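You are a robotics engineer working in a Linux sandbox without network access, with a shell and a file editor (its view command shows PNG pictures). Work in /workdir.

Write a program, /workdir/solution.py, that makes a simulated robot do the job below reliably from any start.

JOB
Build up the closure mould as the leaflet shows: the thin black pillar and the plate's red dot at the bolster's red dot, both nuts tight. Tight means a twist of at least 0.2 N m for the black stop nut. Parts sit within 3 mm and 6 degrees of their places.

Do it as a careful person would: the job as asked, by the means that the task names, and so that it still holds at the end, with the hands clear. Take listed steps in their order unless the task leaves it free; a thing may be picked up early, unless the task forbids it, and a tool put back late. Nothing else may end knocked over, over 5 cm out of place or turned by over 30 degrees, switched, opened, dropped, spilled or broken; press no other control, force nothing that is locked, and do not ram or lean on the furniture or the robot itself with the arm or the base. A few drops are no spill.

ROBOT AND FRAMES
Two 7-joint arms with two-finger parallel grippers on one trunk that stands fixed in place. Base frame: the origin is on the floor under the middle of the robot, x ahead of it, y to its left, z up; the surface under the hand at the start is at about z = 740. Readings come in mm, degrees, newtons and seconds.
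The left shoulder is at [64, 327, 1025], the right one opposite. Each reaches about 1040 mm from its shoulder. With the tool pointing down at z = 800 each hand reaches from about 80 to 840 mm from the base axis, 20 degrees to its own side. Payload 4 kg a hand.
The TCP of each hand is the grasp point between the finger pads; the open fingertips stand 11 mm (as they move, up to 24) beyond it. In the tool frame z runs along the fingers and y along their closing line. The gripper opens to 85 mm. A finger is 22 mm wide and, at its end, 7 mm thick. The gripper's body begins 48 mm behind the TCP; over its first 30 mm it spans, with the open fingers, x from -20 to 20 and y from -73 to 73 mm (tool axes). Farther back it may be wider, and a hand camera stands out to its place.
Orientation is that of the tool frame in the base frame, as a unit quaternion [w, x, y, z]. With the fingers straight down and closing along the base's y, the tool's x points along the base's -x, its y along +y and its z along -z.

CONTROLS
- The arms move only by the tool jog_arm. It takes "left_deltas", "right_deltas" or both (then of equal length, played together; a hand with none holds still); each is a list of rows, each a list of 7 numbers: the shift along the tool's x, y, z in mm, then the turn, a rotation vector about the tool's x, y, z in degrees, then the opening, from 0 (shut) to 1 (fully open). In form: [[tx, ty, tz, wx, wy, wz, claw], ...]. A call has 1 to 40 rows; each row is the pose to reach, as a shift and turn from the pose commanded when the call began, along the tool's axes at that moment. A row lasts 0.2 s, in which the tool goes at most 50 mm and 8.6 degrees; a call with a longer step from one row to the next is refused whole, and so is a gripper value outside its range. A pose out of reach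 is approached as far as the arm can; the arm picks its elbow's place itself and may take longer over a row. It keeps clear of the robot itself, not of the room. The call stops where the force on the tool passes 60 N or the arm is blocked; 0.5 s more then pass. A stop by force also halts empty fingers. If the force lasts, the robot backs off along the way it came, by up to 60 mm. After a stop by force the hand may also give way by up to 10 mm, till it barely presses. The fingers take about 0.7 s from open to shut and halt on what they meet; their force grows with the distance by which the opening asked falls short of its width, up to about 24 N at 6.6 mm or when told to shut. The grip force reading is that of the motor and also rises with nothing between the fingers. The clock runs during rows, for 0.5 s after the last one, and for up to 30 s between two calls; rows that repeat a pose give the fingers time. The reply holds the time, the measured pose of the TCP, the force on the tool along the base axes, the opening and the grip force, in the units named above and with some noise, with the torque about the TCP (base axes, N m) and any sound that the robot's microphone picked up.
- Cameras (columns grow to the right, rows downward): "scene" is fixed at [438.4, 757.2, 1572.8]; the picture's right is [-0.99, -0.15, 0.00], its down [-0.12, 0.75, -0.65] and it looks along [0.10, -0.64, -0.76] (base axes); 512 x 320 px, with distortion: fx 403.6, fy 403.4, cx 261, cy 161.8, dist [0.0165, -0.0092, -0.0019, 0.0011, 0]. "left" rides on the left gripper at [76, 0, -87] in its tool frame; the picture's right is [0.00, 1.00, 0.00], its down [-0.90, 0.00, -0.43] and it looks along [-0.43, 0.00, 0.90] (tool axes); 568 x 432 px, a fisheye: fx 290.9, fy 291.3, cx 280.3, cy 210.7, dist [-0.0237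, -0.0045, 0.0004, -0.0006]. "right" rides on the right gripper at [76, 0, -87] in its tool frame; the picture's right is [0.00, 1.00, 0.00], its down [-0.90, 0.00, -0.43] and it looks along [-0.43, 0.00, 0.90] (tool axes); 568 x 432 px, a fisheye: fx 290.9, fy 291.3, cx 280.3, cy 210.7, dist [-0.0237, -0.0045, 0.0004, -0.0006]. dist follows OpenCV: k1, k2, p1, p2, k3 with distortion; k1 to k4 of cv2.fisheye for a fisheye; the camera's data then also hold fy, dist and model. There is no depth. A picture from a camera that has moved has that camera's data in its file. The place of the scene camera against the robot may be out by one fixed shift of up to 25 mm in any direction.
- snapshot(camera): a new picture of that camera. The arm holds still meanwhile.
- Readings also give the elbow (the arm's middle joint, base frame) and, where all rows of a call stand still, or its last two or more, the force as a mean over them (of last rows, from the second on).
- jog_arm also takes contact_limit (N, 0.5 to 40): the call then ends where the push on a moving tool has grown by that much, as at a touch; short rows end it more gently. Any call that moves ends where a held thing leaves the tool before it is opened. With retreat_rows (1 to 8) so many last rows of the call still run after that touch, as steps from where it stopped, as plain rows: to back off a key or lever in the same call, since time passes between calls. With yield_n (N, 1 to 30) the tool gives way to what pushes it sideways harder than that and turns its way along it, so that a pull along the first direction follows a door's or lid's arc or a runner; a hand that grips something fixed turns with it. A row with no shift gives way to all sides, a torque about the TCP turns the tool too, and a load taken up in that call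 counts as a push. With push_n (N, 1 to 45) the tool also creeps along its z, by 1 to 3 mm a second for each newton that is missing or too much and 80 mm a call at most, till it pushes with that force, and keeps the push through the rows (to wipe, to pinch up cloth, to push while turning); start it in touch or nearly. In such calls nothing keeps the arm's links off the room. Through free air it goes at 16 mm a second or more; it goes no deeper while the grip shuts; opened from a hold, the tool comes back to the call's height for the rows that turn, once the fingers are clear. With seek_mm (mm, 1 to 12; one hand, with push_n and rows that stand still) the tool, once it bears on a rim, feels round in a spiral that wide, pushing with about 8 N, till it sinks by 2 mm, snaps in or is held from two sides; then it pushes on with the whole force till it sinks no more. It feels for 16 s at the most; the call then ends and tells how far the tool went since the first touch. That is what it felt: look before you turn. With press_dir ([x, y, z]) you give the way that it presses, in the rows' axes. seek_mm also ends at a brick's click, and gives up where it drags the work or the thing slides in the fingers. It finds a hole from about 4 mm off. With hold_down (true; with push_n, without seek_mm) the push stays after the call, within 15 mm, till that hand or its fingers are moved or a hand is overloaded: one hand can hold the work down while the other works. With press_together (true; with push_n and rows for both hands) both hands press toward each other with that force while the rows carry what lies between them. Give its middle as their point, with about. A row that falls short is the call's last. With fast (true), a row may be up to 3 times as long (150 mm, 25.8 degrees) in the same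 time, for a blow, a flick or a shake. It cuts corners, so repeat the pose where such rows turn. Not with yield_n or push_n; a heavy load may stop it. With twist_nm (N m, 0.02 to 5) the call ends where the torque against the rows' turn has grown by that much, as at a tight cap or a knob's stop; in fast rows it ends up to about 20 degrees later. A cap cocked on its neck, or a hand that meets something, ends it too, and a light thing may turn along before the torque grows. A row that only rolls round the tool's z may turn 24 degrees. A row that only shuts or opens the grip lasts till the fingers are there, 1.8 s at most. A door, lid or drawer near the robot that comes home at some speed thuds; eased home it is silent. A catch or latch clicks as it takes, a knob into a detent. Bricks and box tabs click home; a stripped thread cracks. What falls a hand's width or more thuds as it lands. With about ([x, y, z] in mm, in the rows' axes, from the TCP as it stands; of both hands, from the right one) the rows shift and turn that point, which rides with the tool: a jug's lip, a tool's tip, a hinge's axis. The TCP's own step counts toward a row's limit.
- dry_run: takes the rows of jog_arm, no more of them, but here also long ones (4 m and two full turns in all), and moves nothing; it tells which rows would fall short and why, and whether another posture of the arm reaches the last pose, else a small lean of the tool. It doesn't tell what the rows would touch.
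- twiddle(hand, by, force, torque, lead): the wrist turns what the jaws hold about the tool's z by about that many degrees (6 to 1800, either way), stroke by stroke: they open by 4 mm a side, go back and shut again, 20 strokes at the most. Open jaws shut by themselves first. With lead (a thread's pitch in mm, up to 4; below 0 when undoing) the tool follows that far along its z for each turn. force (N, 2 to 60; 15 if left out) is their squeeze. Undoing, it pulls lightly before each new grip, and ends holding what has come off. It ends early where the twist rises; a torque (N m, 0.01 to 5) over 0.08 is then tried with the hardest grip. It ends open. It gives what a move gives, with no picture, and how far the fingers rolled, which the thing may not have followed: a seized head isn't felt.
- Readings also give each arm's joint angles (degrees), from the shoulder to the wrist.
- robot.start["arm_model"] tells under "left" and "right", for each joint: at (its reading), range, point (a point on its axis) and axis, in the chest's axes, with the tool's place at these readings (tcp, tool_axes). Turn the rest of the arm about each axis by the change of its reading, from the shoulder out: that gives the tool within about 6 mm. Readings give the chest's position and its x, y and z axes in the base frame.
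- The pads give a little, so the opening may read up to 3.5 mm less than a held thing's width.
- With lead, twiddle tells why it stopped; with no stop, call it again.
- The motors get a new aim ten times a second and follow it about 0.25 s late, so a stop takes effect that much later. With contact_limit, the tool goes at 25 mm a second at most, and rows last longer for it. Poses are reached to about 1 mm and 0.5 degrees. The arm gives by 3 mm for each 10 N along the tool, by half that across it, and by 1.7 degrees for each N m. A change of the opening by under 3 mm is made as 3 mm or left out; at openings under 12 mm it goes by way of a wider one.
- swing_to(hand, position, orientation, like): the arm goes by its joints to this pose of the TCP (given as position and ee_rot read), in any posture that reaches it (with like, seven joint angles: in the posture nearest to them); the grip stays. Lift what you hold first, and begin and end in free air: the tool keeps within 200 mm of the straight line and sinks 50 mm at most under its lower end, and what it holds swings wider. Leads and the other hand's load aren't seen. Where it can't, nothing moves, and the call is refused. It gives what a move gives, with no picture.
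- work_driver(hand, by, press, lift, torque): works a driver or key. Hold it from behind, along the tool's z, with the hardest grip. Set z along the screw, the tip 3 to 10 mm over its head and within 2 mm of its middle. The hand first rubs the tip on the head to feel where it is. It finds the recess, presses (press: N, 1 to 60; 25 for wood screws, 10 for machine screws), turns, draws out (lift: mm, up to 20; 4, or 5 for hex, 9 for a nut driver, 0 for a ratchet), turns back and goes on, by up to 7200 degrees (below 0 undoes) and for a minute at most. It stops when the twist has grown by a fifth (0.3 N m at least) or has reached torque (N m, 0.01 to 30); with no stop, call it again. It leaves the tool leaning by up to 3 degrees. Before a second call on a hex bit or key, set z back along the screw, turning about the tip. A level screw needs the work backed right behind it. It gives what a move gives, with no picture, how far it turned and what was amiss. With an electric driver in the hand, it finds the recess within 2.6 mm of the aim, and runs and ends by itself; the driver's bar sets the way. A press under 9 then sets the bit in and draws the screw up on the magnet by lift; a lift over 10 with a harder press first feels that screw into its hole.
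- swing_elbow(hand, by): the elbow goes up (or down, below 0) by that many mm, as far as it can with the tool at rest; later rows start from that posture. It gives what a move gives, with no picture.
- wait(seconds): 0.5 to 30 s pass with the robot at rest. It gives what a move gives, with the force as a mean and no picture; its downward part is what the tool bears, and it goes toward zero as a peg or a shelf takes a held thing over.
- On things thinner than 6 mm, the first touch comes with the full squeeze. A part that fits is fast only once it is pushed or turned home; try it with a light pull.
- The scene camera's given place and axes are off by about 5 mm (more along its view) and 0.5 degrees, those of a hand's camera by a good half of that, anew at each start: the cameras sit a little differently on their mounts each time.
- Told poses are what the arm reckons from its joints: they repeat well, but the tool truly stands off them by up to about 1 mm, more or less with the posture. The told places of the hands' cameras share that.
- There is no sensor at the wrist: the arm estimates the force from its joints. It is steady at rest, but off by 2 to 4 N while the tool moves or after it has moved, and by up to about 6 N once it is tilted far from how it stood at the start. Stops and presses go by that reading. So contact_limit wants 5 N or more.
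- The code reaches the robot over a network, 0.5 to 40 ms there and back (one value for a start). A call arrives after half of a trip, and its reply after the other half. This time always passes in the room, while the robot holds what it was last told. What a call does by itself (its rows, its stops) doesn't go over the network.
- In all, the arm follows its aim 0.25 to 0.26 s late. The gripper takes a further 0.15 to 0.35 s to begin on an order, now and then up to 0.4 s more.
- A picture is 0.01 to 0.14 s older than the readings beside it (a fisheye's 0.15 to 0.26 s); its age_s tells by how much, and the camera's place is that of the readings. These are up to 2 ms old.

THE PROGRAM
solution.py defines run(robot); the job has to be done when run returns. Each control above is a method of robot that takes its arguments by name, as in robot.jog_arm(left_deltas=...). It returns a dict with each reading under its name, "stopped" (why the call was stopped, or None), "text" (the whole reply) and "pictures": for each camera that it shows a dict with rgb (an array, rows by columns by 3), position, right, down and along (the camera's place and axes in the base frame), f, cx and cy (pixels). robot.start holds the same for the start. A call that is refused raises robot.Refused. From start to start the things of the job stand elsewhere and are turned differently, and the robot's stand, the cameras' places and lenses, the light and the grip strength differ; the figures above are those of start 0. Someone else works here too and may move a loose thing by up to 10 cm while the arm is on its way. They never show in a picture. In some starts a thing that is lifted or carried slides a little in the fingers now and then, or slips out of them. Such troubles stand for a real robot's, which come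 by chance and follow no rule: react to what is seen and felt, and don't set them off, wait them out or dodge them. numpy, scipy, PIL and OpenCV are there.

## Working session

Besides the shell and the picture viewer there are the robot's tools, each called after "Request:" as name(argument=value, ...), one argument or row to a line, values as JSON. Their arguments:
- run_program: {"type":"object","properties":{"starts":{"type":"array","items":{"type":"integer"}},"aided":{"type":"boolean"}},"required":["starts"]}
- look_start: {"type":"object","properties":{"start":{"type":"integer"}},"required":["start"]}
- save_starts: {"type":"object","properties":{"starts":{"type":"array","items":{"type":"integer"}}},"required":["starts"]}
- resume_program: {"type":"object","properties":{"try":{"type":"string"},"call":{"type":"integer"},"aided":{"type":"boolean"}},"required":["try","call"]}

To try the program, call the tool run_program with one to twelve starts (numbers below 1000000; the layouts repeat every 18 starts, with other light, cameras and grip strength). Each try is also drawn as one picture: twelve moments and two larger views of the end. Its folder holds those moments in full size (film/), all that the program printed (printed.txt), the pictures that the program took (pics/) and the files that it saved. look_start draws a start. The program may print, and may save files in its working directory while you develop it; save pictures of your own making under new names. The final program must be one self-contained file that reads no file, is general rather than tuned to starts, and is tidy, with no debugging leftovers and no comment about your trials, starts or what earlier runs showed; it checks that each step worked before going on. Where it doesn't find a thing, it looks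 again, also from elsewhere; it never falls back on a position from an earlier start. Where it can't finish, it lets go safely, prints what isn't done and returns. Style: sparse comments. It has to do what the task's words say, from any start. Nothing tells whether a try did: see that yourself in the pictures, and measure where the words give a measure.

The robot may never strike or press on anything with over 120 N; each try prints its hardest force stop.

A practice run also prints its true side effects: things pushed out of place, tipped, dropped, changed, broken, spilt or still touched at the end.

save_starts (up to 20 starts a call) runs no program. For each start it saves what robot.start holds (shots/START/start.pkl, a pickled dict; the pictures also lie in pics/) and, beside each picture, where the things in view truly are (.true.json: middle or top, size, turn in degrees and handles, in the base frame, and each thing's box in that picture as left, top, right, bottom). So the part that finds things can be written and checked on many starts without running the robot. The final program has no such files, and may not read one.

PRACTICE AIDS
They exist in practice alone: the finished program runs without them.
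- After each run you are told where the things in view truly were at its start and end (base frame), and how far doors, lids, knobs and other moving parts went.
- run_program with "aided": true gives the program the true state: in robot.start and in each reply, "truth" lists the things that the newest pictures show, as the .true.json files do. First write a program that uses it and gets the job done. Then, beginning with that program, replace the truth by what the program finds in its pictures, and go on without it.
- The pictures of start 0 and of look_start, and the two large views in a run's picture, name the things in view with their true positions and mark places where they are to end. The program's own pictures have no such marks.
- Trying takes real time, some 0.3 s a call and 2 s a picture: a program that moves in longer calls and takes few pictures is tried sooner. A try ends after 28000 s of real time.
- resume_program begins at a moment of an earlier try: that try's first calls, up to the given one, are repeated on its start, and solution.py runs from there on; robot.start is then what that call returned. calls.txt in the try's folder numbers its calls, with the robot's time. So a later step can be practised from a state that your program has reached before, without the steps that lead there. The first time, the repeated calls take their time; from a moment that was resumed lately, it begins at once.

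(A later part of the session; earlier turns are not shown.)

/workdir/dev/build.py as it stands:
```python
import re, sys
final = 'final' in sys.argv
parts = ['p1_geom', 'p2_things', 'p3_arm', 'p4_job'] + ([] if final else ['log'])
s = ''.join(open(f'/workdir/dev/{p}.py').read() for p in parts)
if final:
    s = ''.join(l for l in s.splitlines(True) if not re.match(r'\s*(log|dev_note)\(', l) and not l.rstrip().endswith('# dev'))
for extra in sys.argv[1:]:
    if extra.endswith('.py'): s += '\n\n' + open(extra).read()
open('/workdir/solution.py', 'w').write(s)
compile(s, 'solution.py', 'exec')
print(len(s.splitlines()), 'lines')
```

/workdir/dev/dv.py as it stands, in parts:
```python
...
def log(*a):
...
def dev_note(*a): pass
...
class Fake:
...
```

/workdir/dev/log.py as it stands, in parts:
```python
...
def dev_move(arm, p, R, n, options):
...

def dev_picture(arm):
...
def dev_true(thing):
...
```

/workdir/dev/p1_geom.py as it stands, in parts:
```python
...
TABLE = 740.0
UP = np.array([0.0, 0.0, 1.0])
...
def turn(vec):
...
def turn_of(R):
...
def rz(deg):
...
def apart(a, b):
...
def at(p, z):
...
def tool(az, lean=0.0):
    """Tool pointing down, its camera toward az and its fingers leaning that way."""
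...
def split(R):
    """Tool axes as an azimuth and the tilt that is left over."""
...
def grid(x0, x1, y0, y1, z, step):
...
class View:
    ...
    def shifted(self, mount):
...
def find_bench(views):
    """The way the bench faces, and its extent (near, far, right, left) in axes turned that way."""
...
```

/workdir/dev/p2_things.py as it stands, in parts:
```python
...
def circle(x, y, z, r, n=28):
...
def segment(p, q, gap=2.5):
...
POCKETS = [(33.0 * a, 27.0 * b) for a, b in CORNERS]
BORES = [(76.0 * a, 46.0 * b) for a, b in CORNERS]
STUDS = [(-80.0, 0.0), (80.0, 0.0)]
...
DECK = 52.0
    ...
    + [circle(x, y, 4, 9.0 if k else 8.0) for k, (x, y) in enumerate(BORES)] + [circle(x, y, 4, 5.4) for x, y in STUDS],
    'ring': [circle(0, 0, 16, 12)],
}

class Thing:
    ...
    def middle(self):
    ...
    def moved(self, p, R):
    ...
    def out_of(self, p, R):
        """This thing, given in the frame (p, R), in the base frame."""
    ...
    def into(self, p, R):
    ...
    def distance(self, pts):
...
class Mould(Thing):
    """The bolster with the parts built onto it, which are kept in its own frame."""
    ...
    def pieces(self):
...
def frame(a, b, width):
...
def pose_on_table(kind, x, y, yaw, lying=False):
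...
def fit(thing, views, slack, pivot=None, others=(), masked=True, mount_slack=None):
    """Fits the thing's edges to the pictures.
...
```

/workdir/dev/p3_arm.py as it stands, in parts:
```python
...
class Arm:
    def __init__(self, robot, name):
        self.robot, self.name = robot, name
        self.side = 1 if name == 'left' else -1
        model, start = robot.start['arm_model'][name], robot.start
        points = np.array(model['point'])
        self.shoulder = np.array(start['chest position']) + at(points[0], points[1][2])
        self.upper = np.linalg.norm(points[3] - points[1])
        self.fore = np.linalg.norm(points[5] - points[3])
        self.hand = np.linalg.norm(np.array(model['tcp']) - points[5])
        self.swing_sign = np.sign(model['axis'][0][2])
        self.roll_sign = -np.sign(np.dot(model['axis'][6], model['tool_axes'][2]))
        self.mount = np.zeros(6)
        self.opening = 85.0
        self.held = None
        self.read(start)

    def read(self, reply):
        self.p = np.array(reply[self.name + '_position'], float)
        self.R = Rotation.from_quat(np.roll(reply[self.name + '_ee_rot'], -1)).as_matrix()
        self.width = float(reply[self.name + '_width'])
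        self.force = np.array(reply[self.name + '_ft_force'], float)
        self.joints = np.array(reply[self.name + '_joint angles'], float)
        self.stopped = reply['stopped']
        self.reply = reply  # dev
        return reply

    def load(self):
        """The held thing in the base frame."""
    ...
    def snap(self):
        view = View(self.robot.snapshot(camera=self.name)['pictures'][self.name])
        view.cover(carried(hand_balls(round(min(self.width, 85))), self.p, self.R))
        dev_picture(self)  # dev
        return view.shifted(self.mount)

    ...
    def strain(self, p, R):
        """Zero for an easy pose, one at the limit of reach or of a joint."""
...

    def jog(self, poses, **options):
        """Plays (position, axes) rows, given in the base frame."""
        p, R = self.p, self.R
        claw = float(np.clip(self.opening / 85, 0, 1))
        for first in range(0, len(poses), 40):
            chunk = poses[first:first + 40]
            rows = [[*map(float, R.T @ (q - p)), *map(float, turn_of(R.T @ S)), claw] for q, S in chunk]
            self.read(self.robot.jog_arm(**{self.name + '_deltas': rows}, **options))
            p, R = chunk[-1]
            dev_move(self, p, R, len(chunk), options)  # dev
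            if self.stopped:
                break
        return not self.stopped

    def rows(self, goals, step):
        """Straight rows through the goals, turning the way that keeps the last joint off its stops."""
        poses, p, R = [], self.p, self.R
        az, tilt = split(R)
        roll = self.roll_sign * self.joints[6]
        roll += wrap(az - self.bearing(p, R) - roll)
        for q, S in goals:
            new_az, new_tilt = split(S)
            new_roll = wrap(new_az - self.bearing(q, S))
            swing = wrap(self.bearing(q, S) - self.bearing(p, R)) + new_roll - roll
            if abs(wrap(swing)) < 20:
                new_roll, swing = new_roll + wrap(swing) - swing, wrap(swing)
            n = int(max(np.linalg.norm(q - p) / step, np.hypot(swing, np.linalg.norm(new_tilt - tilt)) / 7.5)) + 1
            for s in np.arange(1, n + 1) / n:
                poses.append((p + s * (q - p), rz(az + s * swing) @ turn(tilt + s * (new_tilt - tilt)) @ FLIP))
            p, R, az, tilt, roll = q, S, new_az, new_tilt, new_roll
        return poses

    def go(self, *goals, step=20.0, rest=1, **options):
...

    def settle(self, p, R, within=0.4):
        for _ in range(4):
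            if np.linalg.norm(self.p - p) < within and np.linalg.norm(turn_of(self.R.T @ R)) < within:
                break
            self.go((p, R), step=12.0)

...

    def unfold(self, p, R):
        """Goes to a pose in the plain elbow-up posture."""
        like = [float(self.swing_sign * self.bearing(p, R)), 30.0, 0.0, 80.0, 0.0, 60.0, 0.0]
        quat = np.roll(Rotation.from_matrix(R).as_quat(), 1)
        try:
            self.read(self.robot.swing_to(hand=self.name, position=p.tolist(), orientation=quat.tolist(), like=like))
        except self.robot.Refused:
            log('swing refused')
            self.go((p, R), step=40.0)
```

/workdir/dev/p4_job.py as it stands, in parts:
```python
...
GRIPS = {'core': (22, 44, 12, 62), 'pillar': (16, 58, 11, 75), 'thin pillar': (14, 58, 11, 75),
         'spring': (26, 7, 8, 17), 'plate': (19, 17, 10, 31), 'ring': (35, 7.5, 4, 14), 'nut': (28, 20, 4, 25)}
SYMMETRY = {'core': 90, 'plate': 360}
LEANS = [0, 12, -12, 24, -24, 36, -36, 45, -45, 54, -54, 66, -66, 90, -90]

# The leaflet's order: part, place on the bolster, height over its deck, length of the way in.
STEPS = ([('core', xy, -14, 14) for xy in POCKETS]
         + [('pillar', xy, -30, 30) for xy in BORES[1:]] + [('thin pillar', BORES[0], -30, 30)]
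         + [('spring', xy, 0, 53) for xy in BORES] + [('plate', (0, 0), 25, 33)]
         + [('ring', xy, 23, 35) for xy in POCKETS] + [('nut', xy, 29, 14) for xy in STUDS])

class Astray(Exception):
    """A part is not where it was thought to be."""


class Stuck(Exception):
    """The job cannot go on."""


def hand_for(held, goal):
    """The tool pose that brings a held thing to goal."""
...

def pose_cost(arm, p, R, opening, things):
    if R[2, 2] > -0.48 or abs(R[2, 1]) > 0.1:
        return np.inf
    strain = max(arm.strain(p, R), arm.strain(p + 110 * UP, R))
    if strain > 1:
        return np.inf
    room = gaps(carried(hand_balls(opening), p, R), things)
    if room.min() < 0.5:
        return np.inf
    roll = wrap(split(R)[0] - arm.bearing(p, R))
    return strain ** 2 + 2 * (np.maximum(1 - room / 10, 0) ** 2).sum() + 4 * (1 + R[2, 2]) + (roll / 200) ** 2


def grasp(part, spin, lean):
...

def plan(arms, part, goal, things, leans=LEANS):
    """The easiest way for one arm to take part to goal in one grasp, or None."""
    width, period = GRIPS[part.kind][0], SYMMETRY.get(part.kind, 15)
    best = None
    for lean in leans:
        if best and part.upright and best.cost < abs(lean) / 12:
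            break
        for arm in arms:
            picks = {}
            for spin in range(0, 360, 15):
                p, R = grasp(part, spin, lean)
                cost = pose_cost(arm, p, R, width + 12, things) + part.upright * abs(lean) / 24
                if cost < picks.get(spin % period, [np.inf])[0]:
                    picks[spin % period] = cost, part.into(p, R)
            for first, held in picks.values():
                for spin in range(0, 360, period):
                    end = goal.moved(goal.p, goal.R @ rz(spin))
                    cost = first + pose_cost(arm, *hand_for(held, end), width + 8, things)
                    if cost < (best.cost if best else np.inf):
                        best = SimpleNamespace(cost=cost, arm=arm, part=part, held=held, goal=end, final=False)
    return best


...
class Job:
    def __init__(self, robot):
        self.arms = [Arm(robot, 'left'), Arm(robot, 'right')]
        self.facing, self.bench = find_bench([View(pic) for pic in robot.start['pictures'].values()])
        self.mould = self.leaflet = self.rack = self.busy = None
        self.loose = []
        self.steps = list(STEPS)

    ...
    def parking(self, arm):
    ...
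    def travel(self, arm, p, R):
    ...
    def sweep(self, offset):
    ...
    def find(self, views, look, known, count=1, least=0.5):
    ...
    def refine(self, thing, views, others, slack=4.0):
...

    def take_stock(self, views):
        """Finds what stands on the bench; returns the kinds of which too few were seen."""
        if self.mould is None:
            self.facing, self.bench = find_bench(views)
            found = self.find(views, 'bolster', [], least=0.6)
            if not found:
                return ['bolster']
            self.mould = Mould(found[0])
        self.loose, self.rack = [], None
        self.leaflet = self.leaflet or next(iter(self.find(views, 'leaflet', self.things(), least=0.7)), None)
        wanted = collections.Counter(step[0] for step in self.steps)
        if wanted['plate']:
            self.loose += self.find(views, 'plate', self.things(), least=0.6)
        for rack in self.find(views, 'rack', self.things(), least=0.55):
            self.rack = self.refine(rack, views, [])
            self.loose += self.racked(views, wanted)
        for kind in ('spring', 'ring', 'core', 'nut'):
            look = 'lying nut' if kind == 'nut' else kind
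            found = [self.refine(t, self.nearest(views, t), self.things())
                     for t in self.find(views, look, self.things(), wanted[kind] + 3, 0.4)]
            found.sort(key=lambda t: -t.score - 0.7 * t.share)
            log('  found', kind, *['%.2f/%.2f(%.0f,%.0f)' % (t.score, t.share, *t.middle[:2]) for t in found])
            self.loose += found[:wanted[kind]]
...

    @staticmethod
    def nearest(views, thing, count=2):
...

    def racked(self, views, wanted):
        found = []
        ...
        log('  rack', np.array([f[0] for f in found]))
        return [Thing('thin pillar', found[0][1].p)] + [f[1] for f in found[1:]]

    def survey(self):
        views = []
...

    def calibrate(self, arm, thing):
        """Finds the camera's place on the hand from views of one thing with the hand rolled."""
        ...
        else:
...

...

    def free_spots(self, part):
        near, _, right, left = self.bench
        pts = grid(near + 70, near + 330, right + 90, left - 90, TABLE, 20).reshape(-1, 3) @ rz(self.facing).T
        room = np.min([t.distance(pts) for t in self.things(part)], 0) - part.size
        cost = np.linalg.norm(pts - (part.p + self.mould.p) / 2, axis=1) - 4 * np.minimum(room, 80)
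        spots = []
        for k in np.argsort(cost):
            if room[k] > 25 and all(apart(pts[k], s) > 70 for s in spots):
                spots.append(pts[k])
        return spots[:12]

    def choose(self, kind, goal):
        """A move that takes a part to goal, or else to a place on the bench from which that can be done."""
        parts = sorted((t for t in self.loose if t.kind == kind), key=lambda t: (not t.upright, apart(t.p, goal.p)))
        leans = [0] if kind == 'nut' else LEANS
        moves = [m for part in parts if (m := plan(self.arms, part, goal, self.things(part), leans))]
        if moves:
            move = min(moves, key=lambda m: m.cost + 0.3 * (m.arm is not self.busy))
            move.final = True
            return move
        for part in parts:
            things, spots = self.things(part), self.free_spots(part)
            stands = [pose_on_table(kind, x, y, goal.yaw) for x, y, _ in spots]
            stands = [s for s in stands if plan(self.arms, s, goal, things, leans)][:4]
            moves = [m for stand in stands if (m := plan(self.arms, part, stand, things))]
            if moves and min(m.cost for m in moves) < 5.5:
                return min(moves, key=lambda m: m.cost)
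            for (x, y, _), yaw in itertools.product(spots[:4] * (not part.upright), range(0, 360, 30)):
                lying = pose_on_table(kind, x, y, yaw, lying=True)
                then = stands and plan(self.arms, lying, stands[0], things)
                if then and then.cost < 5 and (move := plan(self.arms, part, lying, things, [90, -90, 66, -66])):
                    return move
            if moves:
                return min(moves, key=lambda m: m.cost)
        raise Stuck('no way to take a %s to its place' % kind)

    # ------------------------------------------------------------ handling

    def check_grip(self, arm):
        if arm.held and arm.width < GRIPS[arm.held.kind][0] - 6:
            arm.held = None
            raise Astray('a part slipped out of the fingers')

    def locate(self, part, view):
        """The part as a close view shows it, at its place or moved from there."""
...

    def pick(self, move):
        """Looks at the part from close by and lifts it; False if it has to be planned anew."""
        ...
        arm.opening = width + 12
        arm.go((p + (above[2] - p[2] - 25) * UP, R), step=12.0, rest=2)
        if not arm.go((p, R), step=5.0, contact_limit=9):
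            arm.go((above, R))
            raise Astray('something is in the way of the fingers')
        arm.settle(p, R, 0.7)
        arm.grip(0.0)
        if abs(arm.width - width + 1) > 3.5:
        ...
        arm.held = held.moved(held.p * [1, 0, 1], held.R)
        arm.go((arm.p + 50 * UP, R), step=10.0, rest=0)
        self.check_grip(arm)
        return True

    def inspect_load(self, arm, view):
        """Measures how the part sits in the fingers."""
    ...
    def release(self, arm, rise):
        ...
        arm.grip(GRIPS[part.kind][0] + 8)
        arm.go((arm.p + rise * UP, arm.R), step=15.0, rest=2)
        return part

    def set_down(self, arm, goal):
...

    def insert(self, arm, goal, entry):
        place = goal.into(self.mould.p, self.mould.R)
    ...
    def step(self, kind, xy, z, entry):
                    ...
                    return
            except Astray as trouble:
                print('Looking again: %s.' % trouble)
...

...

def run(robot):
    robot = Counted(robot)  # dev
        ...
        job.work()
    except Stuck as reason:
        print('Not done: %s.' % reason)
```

View /workdir/v/a.png

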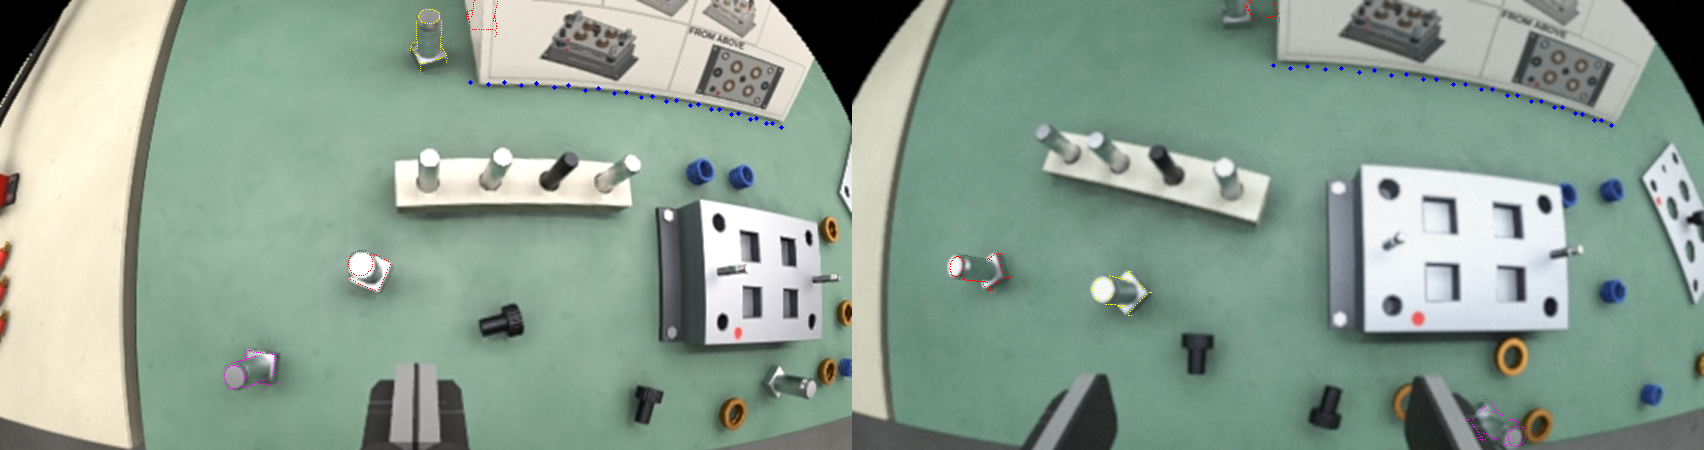

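```bash
cd /workdir/dev; python - <<'E'
s=open('p2_things.py').read()
s=s.replace("""    'ring': [circle(0, 0, 16, 12)],
""","""    'leaflet': [segment((x, -3, 0), (x, -3, 297)) for x in (-210, 210)] + [segment((-210, -3, 0), (210, -3, 0))],
    'ring': [circle(0, 0, 16, 12)],
""")
open('p2_things.py','w').write(s)

s=open('p3_arm.py').read()
s=s.replace('''        self.held = None
        self.read(start)
''','''        self.held = None
        self.read(start)
''')
s=s.replace('''        self.stopped = reply['stopped']
''','''        self.stopped = reply['stopped']
        self.aim = self.p, self.R
''')
s=s.replace('''        dev_picture(self)  # dev
''','''        view.arm = self
        dev_picture(self)  # dev
''')
a=s.index('    def jog('); b=s.index('    def rows(')
s=s[:a]+'''    def jog(self, poses, **options):
        """Plays (position, axes) rows, given in the base frame."""
        claw = float(np.clip(self.opening / 85, 0, 1))
        for first in range(0, len(poses), 40):
            chunk, (p, R) = poses[first:first + 40], self.aim
            rows = [[*map(float, R.T @ (q - p)), *map(float, turn_of(R.T @ S)), claw] for q, S in chunk]
            self.read(self.robot.jog_arm(**{self.name + '_deltas': rows}, **options))
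            p, R = chunk[-1]
            dev_move(self, p, R, len(chunk), options)  # dev
            if self.stopped:
                return False
            if 'push_n' not in options and self.near(p, R, 2.5):
                # Rows count from the commanded pose, of which the reading is only a rough sign.
                self.aim = p + 0.3 * (self.p - p), turn(0.3 * turn_of(self.R @ R.T)) @ R
        return True

    def near(self, p, R, within):
        return np.linalg.norm(self.p - p) < within and np.linalg.norm(turn_of(self.R.T @ R)) < within * 0.7

'''+s[b:]
s=s.replace("poses, p, R = [], self.p, self.R\n","poses, (p, R) = [], self.aim\n")
a=s.index('    def settle('); b=s.index('    def unfold(')
s=s[:a]+'''    def settle(self, p, R, step=10.0):
        for _ in range(3):
            if not self.go((p, R), step=step) or self.near(p, R, 1.0):
                break

    def grip(self, opening):
        self.opening = opening
        self.jog([self.aim] * 2)

    def rise(self, by, **options):
        return self.go((self.aim[0] + by * UP, self.aim[1]), **options)

'''+s[b:]
open('p3_arm.py','w').write(s)

s=open('p4_job.py').read()
s=s.replace("LEANS = [0, 12, -12, 24, -24, 36, -36, 45, -45, 54, -54, 66, -66, 90, -90]\n",
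"""# How far the hand may lean against the part's axis.
STEEP = [0, 12, -12, 24, -24]
SLANTED = [36, -36, 45, -45, 54, -54]
CROSSWISE = [90, -90, 78, -78, 66, -66]
""")
a=s.index('STEPS = ('); b=s.index('class Astray')
s=s[:a]+'''STEPS = ([('core', xy, -16, 16) for xy in POCKETS]
         + [('pillar', xy, -25.5, 26) for xy in BORES[1:]] + [('thin pillar', BORES[0], -25.5, 26)]
         + [('spring', xy, 0, 58) for xy in BORES] + [('plate', (0, 0), 25, 33)]
         + [('ring', xy, 23, 33) for xy in POCKETS] + [('nut', xy, 29, 14) for xy in STUDS])
PUSH = {'core': 18, 'pillar': 14, 'thin pillar': 14, 'spring': 9, 'plate': 14, 'ring': 9, 'nut': 6}


'''+s[b:]
s=s.replace("def plan(arms, part, goal, things, leans=LEANS):","def plan(arms, part, goal, things, leans):")
a=s.index('    def take_stock'); b=s.index('    @staticmethod')
s=s[:a]+'''    def get_bearings(self):
        """Finds bench, bolster and leaflet and calibrates the cameras; returns the pictures of the bench."""
        views = []
        for offset in (0, 70):
            views += self.sweep(offset)
            self.facing, self.bench = find_bench(views)
            found = self.find(views, 'bolster', [], least=0.6)
            if found:
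                break
        else:
            raise Stuck('cannot find the bolster')
        self.mould = Mould(found[0])
        self.leaflet = next(iter(self.find(views, 'leaflet', self.things(), least=0.7)), None)
        for arm in sorted(self.arms, key=lambda a: a is not self.busy):
            self.mould = self.calibrate(arm, self.mould) or self.mould
        views = [view.shifted(view.arm.mount) for view in views]
        if self.leaflet:
            self.leaflet = fit(self.leaflet, views, [8, 8, 0, 0.5, 0.5, 2])[0]
            log('leaflet', self.leaflet.p, self.leaflet.yaw, self.leaflet.share)
        return views

    def take_stock(self, views):
        """Finds the loose parts on the bench."""
        self.loose, self.rack = [], None
        wanted = collections.Counter(step[0] for step in self.steps)
        if wanted['plate']:
            self.loose += [self.refine(t, views, []) for t in self.find(views, 'plate', self.things(), least=0.6)]
        for rack in self.find(views, 'rack', self.things(), least=0.55):
            self.rack = self.refine(rack, views, [])
            self.loose += self.racked(views, wanted)
        for kind in ('spring', 'ring', 'core', 'nut'):
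            look, known = 'lying nut' if kind == 'nut' else kind, self.things()
            found = [self.refine(t, self.nearest(views, t), known)
                     for t in self.find(views, look, known, wanted[kind] + 4, 0.4)]
            found = [t for t in found if min(other.distance(t.middle) for other in known) > 10]
            found.sort(key=lambda t: -t.score - 0.7 * t.share)
            log('  found', kind, *['%.2f/%.2f(%.0f,%.0f)' % (t.score, t.share, *t.middle[:2]) for t in found])
            self.loose += [t for t in found[:wanted[kind]] if t.share > 0.2]
        dev_note('stock', *self.things())

'''+s[b:]
s=s.replace("        return [Thing('thin pillar', found[0][1].p)] + [f[1] for f in found[1:]]","""        pillars = [Thing('thin pillar', t.p) if dark > 0.25 else t for dark, t in found]
        pillars = [self.refine(t, self.nearest(views, t, 3), [self.rack], 1.5) for t in pillars]
        log('  pillars', np.array([t.share for t in pillars]))
        return [t for t in pillars if wanted[t.kind] and t.share > 0.3]""")
a=s.index('    def survey('); b=s.index('    def calibrate')
s=s[:a]+'''    def survey(self, views=None):
        """Takes stock, with more pictures if parts for the present step are missing."""
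        kind = self.steps[0][0]
        views = views or self.sweep(0)
        for offset in (70, -50, None):
            self.take_stock(views)
            count = sum(t.kind == kind for t in self.loose)
            if count >= sum(step[0] == kind for step in self.steps) or offset is None:
                break
            views += self.sweep(offset)
        if not count:
            raise Stuck('cannot find a ' + kind)

'''+s[b:]
a=s.index('    def free_spots'); b=s.index('    # ------------------------------------------------------------ handling')
s=s[:a]+'''    def free_spots(self, part):
        near, _, right, left = self.bench
        pts = grid(near + 60, near + 330, right + 90, left - 90, TABLE, 15).reshape(-1, 3) @ rz(self.facing).T
        room = np.min([t.distance(pts) for t in self.things(part)], 0) - part.size
        cost = np.linalg.norm(pts - self.mould.p, axis=1) + 0.3 * np.linalg.norm(pts - part.p, axis=1)
        spots = []
        for k in np.argsort(cost - 4 * np.minimum(room, 70)):
            if room[k] > 18 and len(spots) < 24 and all(apart(pts[k], s) > 60 for s in spots):
                spots.append(pts[k, :2])
        return spots

    def detour(self, part, goal, leans):
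        """A first move to a place on the bench from which the part can be stood up and built in."""
        things, spots = self.things(part), self.free_spots(part)
        stands = [pose_on_table(part.kind, *xy, goal.yaw) for xy in spots]
        stands = [(s, then.cost) for s in stands if (then := plan(self.arms, s, goal, things, leans))][:10]

        def stand_up(thing, places):
            moves = [(m.cost + rest, m) for s, rest in places if (m := plan(self.arms, thing, s, things, STEEP + SLANTED))]
            return min(moves, key=lambda m: m[0], default=(np.inf, None))

        cost, move = stand_up(part, stands)
        if part.upright or cost < 6:
            return move
        for xy, yaw in itertools.product(spots, range(0, 360, 30)):
            lying = pose_on_table(part.kind, *xy, yaw, lying=True)
            if stand_up(lying, sorted(stands, key=lambda s: apart(s[0].p, xy))[:2])[0] < min(cost - 0.5, 6):
                if first := plan(self.arms, part, lying, things, CROSSWISE):
                    return first
        return move

    def choose(self, kind, goal):
        """The next move toward getting a part of this kind to goal."""
        parts = sorted((t for t in self.loose if t.kind == kind), key=lambda t: (not t.upright, apart(t.p, goal.p)))
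        for leans in [[0]] if kind == 'nut' else [STEEP, STEEP + SLANTED]:
            moves = [m for part in parts if (m := plan(self.arms, part, goal, self.things(part), leans))]
            if moves:
                move = min(moves, key=lambda m: m.cost + 0.3 * (m.arm is not self.busy))
                move.final = True
                return move
            for part in parts:
                if move := self.detour(part, goal, leans):
                    return move
        raise Astray('no %s can be taken to its place' % kind)

'''+s[b:]
a=s.index('    def check_grip'); b=s.index('    def locate')
s=s[:a]+'''    def check_grip(self, arm):
        if arm.held and arm.width < GRIPS[arm.held.kind][0] - 6:
            raise Dropped(arm)

'''+s[b:]
s=s.replace('''class Stuck(Exception):''','''class Dropped(Exception):
    """The load of this arm has left its fingers."""


class Stuck(Exception):''')
s=s.replace('''        arm.go((p + (above[2] - p[2] - 25) * UP, R), step=12.0, rest=2)
''','''        arm.settle(at(p, above[2] - 30), R)
''')
s=s.replace("        arm.settle(p, R, 0.7)\n","")
s=s.replace("        arm.go((arm.p + 50 * UP, R), step=10.0, rest=0)\n","        self.taken = seen\n        arm.rise(50, step=10.0, rest=0)\n")
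s=s.replace("arm.go((arm.p + rise * UP, arm.R), step=15.0, rest=2)","arm.rise(rise, step=15.0, rest=2)")
s=s.replace("self.leaflet = self.rack = self.busy = None","self.leaflet = self.rack = self.busy = self.taken = None")
a=s.index('    def insert('); b=s.index('def run(robot)')
s=s[:a]+'''    def feel_in(self, arm, goal):
        """Lowers the part to goal, working it in if it catches; True once it is home."""
        p, R = hand_for(arm.held, goal)
        push = PUSH[goal.kind]
        for manner in ('straight', 'wiggle', 'seek'):
            here, down = arm.aim[0], (-UP @ arm.aim[1]).tolist()
            if manner == 'wiggle':
                twisted = [hand_for(arm.held, goal.moved(at(goal.p, arm.load().p[2]) + rz(60 * k) @ [0.8, 0, 0],
                                                         rz(2 * np.sin(1.4 * k) * (goal.kind != 'plate')) @ goal.R)) for k in range(10)]
                arm.jog(twisted + [(at(p, here[2]), R)], push_n=push, press_dir=down)
            elif manner == 'seek':
                arm.jog([arm.aim] * 3, push_n=push, seek_mm=4, press_dir=down)
            self.check_grip(arm)
            if arm.load().p[2] > goal.p[2] + 2.5:
                arm.go((at(p if manner != 'seek' else arm.p, p[2] - 6), R), step=3.0, contact_limit=push)
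                self.check_grip(arm)
            log('  short by', manner, arm.load().p[2] - goal.p[2])
            if arm.load().p[2] < goal.p[2] + 2.5:
                return True
        return False

    def insert(self, arm, goal, entry):
        place = goal.into(self.mould.p, self.mould.R)
        for _ in range(2):
            p, R = hand_for(arm.held, goal)
            self.travel(arm, p + (entry + 24) * UP, R)
            view = arm.snap()
            self.inspect_load(arm, view)
            mould = fit(self.mould, [view], [1, 1, 0.5, 0, 0, 0.3], others=[arm.load()])[0]
            log('  mould', mould.p - self.mould.p, mould.yaw - self.mould.yaw, mould.share)
            dev_note('mould', mould)
            goal = place.out_of(mould.p, mould.R)
            p, R = hand_for(arm.held, goal)
            arm.settle(p + (entry + 5) * UP, R)
            if goal.kind == 'nut':
                arm.go((p - 3 * UP, R), step=2.0, contact_limit=6)
                log('  short by', arm.load().p[2] - goal.p[2])
                arm.snap()
                for _ in range(6):
                    arm.read(arm.robot.twiddle(hand=arm.name, by=540, force=15, torque=0.35, lead=1.25))
                    log('  twiddled', arm.p, arm.width, arm.stopped, arm.joints)
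                    arm.snap()
                    if arm.stopped:
                        break
                break
            if self.feel_in(arm, goal):
                break
            arm.go((at(arm.p, p[2] + entry + 24), arm.R), step=10.0)
        self.release(arm, entry + 45)
        view = arm.snap()
        seen = fit(goal, [view], [1, 1, 3, 1, 1, 2 * (goal.kind in SYMMETRY)], others=mould.pieces())[0]
        log('  placed', goal.kind, seen.p - goal.p, turn_of(seen.R @ goal.R.T), seen.share, 'true err', dev_true(goal))
        dev_note('placed', goal, seen)
        self.mould.built.append(place)
        return True

    def step(self, kind, xy, z, entry):
        for _ in range(10):
            goal = Thing(kind, [*xy, DECK + z]).out_of(self.mould.p, self.mould.R)
            try:
                move = self.choose(kind, goal)
                log('MOVE', kind, move.arm.name, move.part.middle, 'to', move.goal.p, 'cost', move.cost, 'final', move.final, 'pick', *split(hand_for(move.held, move.part)[1]), 'put', *split(hand_for(move.held, move.goal)[1]))
                if not self.pick(move):
                    continue
                if not move.final:
                    self.set_down(move.arm, move.goal)
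                elif self.insert(move.arm, move.goal, entry):
                    return
            except Dropped as mishap:
                arm = mishap.args[0]
                print('A %s slipped out of the fingers.' % kind)
                log('DROPPED', kind, arm.load().p - self.taken.p)
                arm.held = None
                arm.rise(50, step=12.0)
                self.loose.append(self.taken)
            except Astray as trouble:
                print('Looking again: %s.' % trouble)
                log('ASTRAY', trouble)
                self.survey()
        raise Stuck('a %s does not go into its place' % kind)

    def work(self):
        for arm in self.arms:
            arm.unfold(*self.parking(arm))
        self.survey(self.get_bearings())
        while self.steps:
            self.step(*self.steps[0])
            self.steps.pop(0)
        self.travel(self.busy, *self.parking(self.busy))


'''+s[b:]
open('p4_job.py','w').write(s)
s=open('t7.py').read().replace('except Stuck','except Astray'); open('t7.py','w').write(s)
E
python t7.py 0 2 3 9; python build.py
```

```text
0 coL0.0 coL0.1 coL0.7 coL0.9/12,12 piL0.4 piL0.7/12,12 piL0.7/12,12 thL0.5 spL0.2 spL0.5 spL1.1/12,12 spR0.2 plR1.5/12,12 riL1.1 riL1.6 riL1.9/12,12 riR1.5 nuL1.0> nuL3.4/-36,54> nuL0.0 nuL3.3/-36,54> nuR0.5 6
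2 coL0.7/12,12 coL1.2/12,12 coL1.8/24,24 coR0.9 piL1.1/12,12 piL2.2/24,24 piL1.1/12,12 thL0.8 spL0.2 spL1.7/12,12 spR1.3/12,12 spR6.6/45,45> spR0.2 plR1.0/12,12 riR1.9/12,12 riR2.3/12,12 riR2.1/12,12 riR1.4 STUCK nut nuR3.5/36,-54> nuR0.7 6
3 coR0.0 coR0.0 coR0.1 coR0.5 piR0.0 piR0.0 piR0.5 thR0.0 spR0.3 spR0.9 spR0.9/-12,-12 spR2.9/-12,-12 plR0.4 riR1.5 riR1.8/-12,-12 riR1.9/-12,-12 riR2.0/-12,-12 nuR4.4/-36,54> nuR0.0 nuR3.6/36,-54> nuR0.1 4
9 coL0.0 coL0.2 coL0.7/12,12 coL0.9 piL0.0 piL0.1 piL0.0 thL0.0 spL0.2 spL1.0/12,12 spL1.2/12,12 spL1.7/12,12 plL5.3/45,45> plL0.4 riL1.1 riL1.3 riL3.9/24,24 riL3.7/24,24 nuL0.6> nuL3.6/-36,54> nuL0.0 nuL3.7/-45,45> nuL0.1 4
1234 lines
```

```bash
cd /workdir/dev; cat > t11.py <<'E'
from dv import *
W=pickle.load(open('world2.pkl','rb')); j=Job(Fake(2)); j.facing,j.bench=W.pop()
for t in [Thing(*w) for w in W]:
    if t.kind=='bolster': j.mould=Mould(t)
    elif t.kind in('rack','leaflet'): setattr(j,t.kind,t)
    elif t.kind=='nut': j.loose.append(t)
for kind,xy,z,e in STEPS[:-2]: j.mould.built.append(Thing(kind,[*xy,DECK+z]))
for kind,xy,z,e in STEPS[-2:]:
    goal=Thing(kind,[*xy,DECK+z]).out_of(j.mould.p,j.mould.R); print(goal.p)
    for a in j.arms:
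        p,R=grasp(goal,0,0); print(a.name,min(max(a.strain(p,tool(z)),a.strain(p+110*UP,tool(z))) for z in range(0,360,15)),min(a.strain(p,tool(z)) for z in range(0,360,15)),apart(p,a.shoulder))
E
python t11.py
```

```text
[687.57  47.52 821.  ]
left 2.0 0.6039257809247948 688.217603731845
right 2.121514501497778 2.0 732.3713263540693
[ 690.37 -112.46  821.  ]
left 2.8625734643856475 2.275973028283609 770.1484688120851
right 0.8417349399541129 0.17199458682793534 666.8471491847178
```

```bash
cd /workdir/dev; sed -i 's/strain = max(arm.strain(p, R), arm.strain(p + 110 \* UP, R))/strain = max(arm.strain(p, R), arm.strain(p + (45 if opening == 36 else 100) * UP, R))/' p4_job.py
python - <<'E'
s=open('p4_job.py').read()
s=s.replace("def pose_cost(arm, p, R, opening, things):","def pose_cost(arm, p, R, opening, things, headroom):")
s=s.replace("(45 if opening == 36 else 100) * UP","headroom * UP")
s=s.replace("pose_cost(arm, p, R, width + 12, things) +","pose_cost(arm, p, R, width + 12, things, 90) +")
s=s.replace("pose_cost(arm, *hand_for(held, end), width + 8, things)","pose_cost(arm, *hand_for(held, end), width + 8, things, headroom)")
s=s.replace("""    best = None
    for lean in leans:""","""    headroom = 45 if part.kind == 'nut' else 100
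    best = None
    for lean in leans:""")
open('p4_job.py','w').write(s)
E
python t7.py 2; python build.py
```

```text
2 coL0.7/12,12 coL1.1/12,12 coL1.7/24,24 coR0.8 piL1.0/12,12 piL2.2/24,24 piL1.0/12,12 thL0.5 spL0.2 spL1.6/12,12 spR1.2/12,12 spR6.5/45,45> spR0.2 plR1.0/12,12 riR1.9/12,12 riR2.2/12,12 riR2.0/12,12 riR1.3 nuR3.5/36,-54> nuL0.7 nuL0.2> nuL3.1/-36,54> nuR0.2 7
1235 lines
```

Request:
run_program(
  starts=[5,2,3],
  aided=true,
)

```text
start 5: the program ran to its end; ended at 470 s after 170 calls; force stops 0; side effects: none; picture: runs/008_start5/film.png
truly, at the start (base frame, mm): thin black pillar middle [669.0, 187.0, 787.0], turned -92.0 degrees; die spring middle [677.0, -92.0, 752.0], turned 88.0 degrees; guide pillar middle [668.0, 135.0, 787.0], turned -92.0 degrees; die spring middle [504.0, -199.0, 752.0], turned -78.0 degrees; guide pillar middle [672.0, 291.0, 787.0], turned -92.0 degrees; die spring middle [371.0, -153.0, 752.0], turned -128.0 degrees; guide pillar middle [670.0, 239.0, 787.0], turned -92.0 degrees; die spring middle [655.0, -159.0, 752.0], turned 2.0 degrees; mould core middle [628.0, 372.0, 776.0], turned -174.0 degrees; stripper ring middle [588.0, -223.0, 748.0], turned -72.0 degrees; mould core middle [401.0, 108.0, 776.0], turned 55.0 degrees; stripper ring middle [437.0, -155.0, 748.0], turned 39.0 degrees; mould core middle [557.0, 198.0, 776.0], turned 44.0 degrees; stripper ring middle [424.0, 18.0, 748.0], turned -111.0 degrees; mould core middle [689.0, 31.0, 776.0], turned 167.0 degrees; stripper ring middle [424.0, -243.0, 748.0], turned -33.0 degrees
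truly, at the end (base frame, mm): thin black pillar middle [669.0, 187.0, 787.0], turned -92.0 degrees; die spring middle [677.0, -92.0, 752.0], turned 88.0 degrees; guide pillar middle [668.0, 135.0, 787.0], turned -92.0 degrees; die spring middle [504.0, -199.0, 752.0], turned -78.0 degrees; guide pillar middle [672.0, 291.0, 787.0], turned -92.0 degrees; die spring middle [371.0, -153.0, 752.0], turned -128.0 degrees; guide pillar middle [670.0, 239.0, 787.0], turned -92.0 degrees; die spring middle [655.0, -159.0, 752.0], turned 2.0 degrees; mould core middle [567.0, 53.0, 812.0], turned -179.0 degrees; stripper ring middle [588.0, -223.0, 748.0], turned -72.0 degrees; mould core middle [567.0, -13.0, 812.0], turned 1.0 degrees; stripper ring middle [437.0, -155.0, 748.0], turned 39.0 degrees; mould core middle [513.0, 53.0, 812.0], turned 0.0 degrees; stripper ring middle [424.0, 18.0, 748.0], turned -111.0 degrees; mould core middle [678.0, -38.0, 753.0], turned 156.0 degrees; stripper ring middle [424.0, -243.0, 748.0], turned -33.0 degrees
A core slipped out of the fingers.
Looking again: the core is not where it was.
Looking again: the core is not where it was.
Looking again: the core is not where it was.
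Not done: the left arm does not get to its place.

start 2: the program ran to its end; ended at 623 s after 260 calls; force stops 0; side effects: none; picture: runs/008_start2/film.png
truly, at the start (base frame, mm): thin black pillar middle [736.0, 275.0, 787.0], turned -82.0 degrees; die spring middle [552.0, -23.0, 752.0], turned 164.0 degrees; guide pillar middle [743.0, 224.0, 787.0], turned -82.0 degrees; die spring middle [595.0, -187.0, 752.0], turned -49.0 degrees; guide pillar middle [722.0, 378.0, 787.0], turned -82.0 degrees; die spring middle [969.0, -234.0, 752.0], turned -19.0 degrees; guide pillar middle [729.0, 327.0, 787.0], turned -82.0 degrees; die spring middle [675.0, -466.0, 752.0], turned -11.0 degrees; mould core middle [573.0, 441.0, 776.0], turned 17.0 degrees; stripper ring middle [623.0, -320.0, 748.0], turned 129.0 degrees; mould core middle [635.0, 163.0, 776.0], turned -142.0 degrees; stripper ring middle [618.0, -402.0, 748.0], turned 49.0 degrees; mould core middle [804.0, 53.0, 776.0], turned 165.0 degrees; stripper ring middle [643.0, -252.0, 748.0], turned -127.0 degrees; mould core middle [604.0, 20.0, 776.0], turned 40.0 degrees; stripper ring middle [578.0, -240.0, 748.0], turned -92.0 degrees
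truly, at the end (base frame, mm): thin black pillar middle [736.0, 275.0, 787.0], turned -82.0 degrees; die spring middle [552.0, -23.0, 752.0], turned 164.0 degrees; guide pillar middle [699.0, 131.0, 748.0], turned -99.0 degrees; die spring middle [595.0, -187.0, 752.0], turned -49.0 degrees; guide pillar middle [736.0, 46.0, 808.0], turned -113.0 degrees; die spring middle [969.0, -234.0, 752.0], turned -19.0 degrees; guide pillar middle [736.0, -106.0, 808.0], turned -67.0 degrees; die spring middle [675.0, -466.0, 752.0], turned -11.0 degrees; mould core middle [717.0, 3.0, 812.0], turned -90.0 degrees; stripper ring middle [623.0, -320.0, 748.0], turned 129.0 degrees; mould core middle [663.0, 2.0, 812.0], turned -180.0 degrees; stripper ring middle [618.0, -402.0, 748.0], turned 49.0 degrees; mould core middle [663.0, -63.0, 812.0], turned 179.0 degrees; stripper ring middle [643.0, -252.0, 748.0], turned -127.0 degrees; mould core middle [717.0, -63.0, 812.0], turned 90.0 degrees; stripper ring middle [578.0, -240.0, 748.0], turned -92.0 degrees
A pillar slipped out of the fingers.
Looking again: the pillar is not where it was.
Looking again: no pillar can be taken to its place.
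Not done: cannot find a pillar.

start 3: the program ran to its end; ended at 1202 s after 377 calls; force stops 0; side effects: none; picture: runs/008_start3/film.png
truly, at the start (base frame, mm): thin black pillar middle [654.0, -363.0, 787.0], turned -123.0 degrees; die spring middle [373.0, -449.0, 752.0], turned 162.0 degrees; guide pillar middle [626.0, -407.0, 787.0], turned -123.0 degrees; die spring middle [163.0, -867.0, 752.0], turned 165.0 degrees; guide pillar middle [711.0, -276.0, 787.0], turned -123.0 degrees; die spring middle [173.0, -683.0, 752.0], turned -56.0 degrees; guide pillar middle [682.0, -319.0, 787.0], turned -123.0 degrees; die spring middle [238.0, -632.0, 752.0], turned 100.0 degrees; mould core middle [660.0, -518.0, 776.0], turned 52.0 degrees; stripper ring middle [293.0, -478.0, 748.0], turned -13.0 degrees; mould core middle [588.0, -577.0, 776.0], turned 170.0 degrees; stripper ring middle [108.0, -666.0, 748.0], turned -164.0 degrees; mould core middle [469.0, -377.0, 776.0], turned -80.0 degrees; stripper ring middle [136.0, -738.0, 748.0], turned -34.0 degrees; mould core middle [690.0, -90.0, 776.0], turned 33.0 degrees; stripper ring middle [312.0, -581.0, 748.0], turned 100.0 degrees
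truly, at the end (base frame, mm): thin black pillar middle [488.0, -423.0, 809.0], turned -136.0 degrees; die spring middle [380.0, -530.0, 804.0], turned -135.0 degrees; guide pillar middle [445.0, -595.0, 809.0], turned -137.0 degrees; die spring middle [486.0, -424.0, 804.0], turned 151.0 degrees; guide pillar middle [380.0, -530.0, 808.0], turned -147.0 degrees; die spring middle [553.0, -488.0, 804.0], turned 17.0 degrees; guide pillar middle [553.0, -488.0, 809.0], turned -136.0 degrees; die spring middle [445.0, -596.0, 804.0], turned 98.0 degrees; mould core middle [471.0, -467.0, 812.0], turned 45.0 degrees; stripper ring middle [424.0, -513.0, 827.0], turned 17.0 degrees; mould core middle [509.0, -505.0, 812.0], turned 135.0 degrees; stripper ring middle [509.0, -505.0, 827.0], turned -105.0 degrees; mould core middle [462.0, -552.0, 812.0], turned -45.0 degrees; stripper ring middle [470.0, -466.0, 827.0], turned -20.0 degrees; mould core middle [425.0, -513.0, 812.0], turned -45.0 degrees; stripper ring middle [462.0, -552.0, 827.0], turned 104.0 degrees
```

```bash
cd /workdir/runs; for s in 5 2; do echo == $s; grep -B7 -A8 DROPPED 008_start$s/log.txt | cut -c1-230; grep 'short by\|text' 008_start$s/log.txt | cut -c1-200; done; tail -12 008_start5/log.txt | cut -c1-250
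```

```text
== 5
[79 196s]   route [ 0.    0.    0.85 88.2 ]
[80 202s]     mv l 24  to [688.6  33.8 887. ] err [2.8 1.5 0.5] [ 0.2 -0.2  0.4] F [-1.5 -2.1 -0.6] w 52.0 q [26 65  5 26 -4 89 19] 
[81 202s]   seen core [-0.58 -1.31 -0.02] 0.64 true err [-1.   1.5 -0. ]
[82 204s]     mv l 5  to [688.   32.5 857. ] err [-0.3 -0.3 -0.2] [-0.4 -0.1 -0.1] F [-0.3 -0.1  0.3] w 34.0 q [26 65  4 32 -4 83 20] 
[83 206s]     mv l 11 {'contact_limit': 9} to [688.   32.5 808.1] err [-0.5 -0.1 -0.1] [-0.3 -0.  -0.1] F [-0.5 -0.5  1.4] w 34.0 q [26 67  4 36 -4 77 20] 
[84 208s]     mv l 2  to [687.9  32.5 808. ] err [-0.3  0.   0.1] [-0.3 -0.1 -0.1] F [-0.4 -0.5  1.7] w 21.6 q [26 67  4 36 -4 77 20] 
[85 210s]     mv l 6  to [687.8  32.5 858.1] err [-0.1  0.   0.2] [-0.1  0.2 -0.1] F [-0.5 -0.7 -1.5] w 0.0 q [26 65  4 31 -4 84 20] stopped in row 6 (left hand): the held thing left the tool; the commanded pose is now the measure
[85 210s] DROPPED core [-0.56 -0.33 50.2 ]
[86 212s]     mv l 6  to [687.7  32.5 908.3] err [ 0.  -0.3 -0.3] [-0.  -0.  -0.1] F [ 0.3 -0.9 -1.3] w 0.0 q [26 65  4 23 -4 93 19] 
[86 212s] MOVE core left [688.05  32.52 775.97] to [512.27 -11.66 775.98] cost 0.83 final True pick -43.29 [0. 0. 0.] put -29.83 [0. 0. 0.]
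[86 212s]   route [ 0.    0.    0.95 91.87]
[87 213s]     mv l 5  to [688.   32.5 887. ] err [-0.4 -0.3  0.2] [ 0.1 -0.1 -0.1] F [-0.7 -0.8 -1.8] w 51.5 q [26 64  4 28 -4 88 19] 
[88 213s]   seen core [0.28 2.13 0.  ] 0.0 true err [10.3 72.7 23. ]
[88 213s]   searched core [ 12.55 -48.7    0.03] 0.6 0.22
[88 213s] ASTRAY the core is not where it was
[88 213s]   route [ 0.    0.    0.83 86.37]
[46 133s]   short by straight 0.04
[61 158s]   short by straight 0.52
[75 187s]   short by straight 0.1
== 2
[93 218s]   seen pillar [-0.04  0.79 -0.04] 0.71 true err [-0.4 -1.5  0.8]
[94 219s]     mv l 4  to [739.9 223.2 874.4] err [-0.1  0.2 -0.7] [ 0.1 -0.1 -0. ] F [-0.7 -0.4  1.1] w 28.1 q [ 13  52  12  59 -13  58  14] 
[95 222s]     mv l 10 {'contact_limit': 9} to [739.9 223.2 830.3] err [ 0.2  0.3 -1. ] [ 0.1 -0.1 -0. ] F [-0.3  0.3  0. ] w 28.1 q [ 13  54  11  62 -13  53  14] 
[96 223s]     mv l 2  to [740.  223.3 830. ] err [0.2 0.1 0.5] [-0.3  0.1  0.1] F [0.2 0.4 1.4] w 16.1 q [ 13  54  11  62 -13  53  14] 
[97 225s]     mv l 6  to [740.  223.3 880.2] err [-0.  -0.3  0. ] [-0.2  0.2  0. ] F [-0.2  0.3 -1.6] w 16.1 q [ 13  51  11  58 -12  59  14] 
[97 225s]   route [25.    0.    0.36 27.13]
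[98 227s]     mv l 10  to [733.9  45.6 900.7] err [ 1.1 21.4  3.4] [0.5 0.1 2.1] F [-0.3  0.   1. ] w 0.0 q [ 23  57   9  42 -10  70  11] stopped in row 7 (left hand): the held thing left the tool; the commanded pose is now the me
[98 227s] DROPPED pillar [  -5.63 -156.37   73.59]
[99 228s]     mv l 6  to [735.   67.  954.1] err [-0.2  0.2  0.1] [-0.3 -0.1  0.1] F [ 0.7 -0.2  0.3] w 0.0 q [23 56  9 36 -9 78 10] 
[99 228s] MOVE pillar left [721.48 376.68 787.74] to [735.89  43.99 766.46] cost 1.07 final True pick -0.01 [  0.12 -11.91  -0.  ] put -30.3 [ -0. -12.  -0.]
[99 228s]   route [ 0.    0.    0.53 98.68]
[100 232s]     mv l 12  to [718.8 376.6 904.3] err [-0.4  0.3  0.1] [ 0.  -0.  -0.2] F [ 0.2 -0.9  0.2] w 46.0 q [  1  46  12  65 -12  58  12] 
[101 232s]   seen pillar [ 0.09  0.26 -0.03] 0.82 true err [-0.4 -1.1  0.7]
[102 233s]     mv l 5  to [718.8 376.9 874.3] err [ 0.2 -0.2  0.1] [0.2 0.1 0.3] F [ 0.4  0.1 -0.3] w 28.1 q [  2  48  14  67 -14  54  13] 
[103 236s]     mv l 10 {'contact_limit': 9} to [718.8 376.9 830.3] err [-0.3  0.5 -0.2] [0.2 0.1 0.3] F [-0.4  0.7  0.4] w 28.1 q [  2  51  13  70 -14  49  14] 
[104 237s]     mv l 2  to [718.7 377.1 830.2] err [-0.1  0.3 -0. ] [0.  0.  0.2] F [-0.3  0.7  0.6] w 16.1 q [  2  51  13  70 -14  49  14] 
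[46 126s]   short by straight -0.1
[59 151s]   short by straight 0.09
[73 180s]   short by straight 0.49
[88 211s]   short by straight 0.55
[110 249s]   short by straight 0.29
[192 465s]   short by straight 0.58
[161 433s]   route [ 0.   0.   2.  63.7]
[162 438s]     mv l 22  to [ 855.7  280.3 1047. ] err [-70.8  50.    4.2] [ 5.5  1.8 -7.2] F [-3.2 -1.5 -0.1] w 52.4 q [ -16   69  -35    2   -6  102 -105] 
[162 438s]   off the route None
[163 439s]     mv l 3  to [ 784.9  330.3 1080. ] err [ -1.2  -1.  -22.7] [-0.  -0.  -0.1] F [-2.6 -1.  -0.2] w 52.4 q [ -16   68  -35    1   -6  103 -106] 
[164 446s]   route [ 0.    0.    2.   25.77]
[165 451s]     mv l 22  to [ 855.7  280.3 1047. ] err [-71.   48.7  -0.1] [ 5.6  2.1 -7.6] F [-3.9 -1.9 -0.2] w 52.4 q [ -16   68   -6    2  -34  103 -105] 
[165 451s]   off the route None
[166 452s]     mv l 3  to [ 784.7  329.  1080. ] err [ -1.5   0.4 -24.9] [-0.4 -0.2  0.2] F [-2.4 -2.  -0.5] w 52.4 q [ -16   68   -6    1  -35  104 -106] 
[167 458s]   route [ 0.    0.    2.   25.77]
[168 463s]     mv l 22  to [ 855.7  280.3 1047. ] err [-70.5  48.9   1.8] [ 5.5  1.8 -7.5] F [-3.5 -0.3 -0.7] w 52.4 q [ -16   68   -6    3  -35  102 -104] 
[168 463s]   off the route None
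[169 464s]     mv l 3  to [ 785.2  329.2 1080. ] err [ -1.3   0.1 -24.3] [ 0.  -0.2  0.1] F [-3.1 -0.2  0.5] w 52.4 q [ -16   68   -6    1  -35  104 -105] 
```

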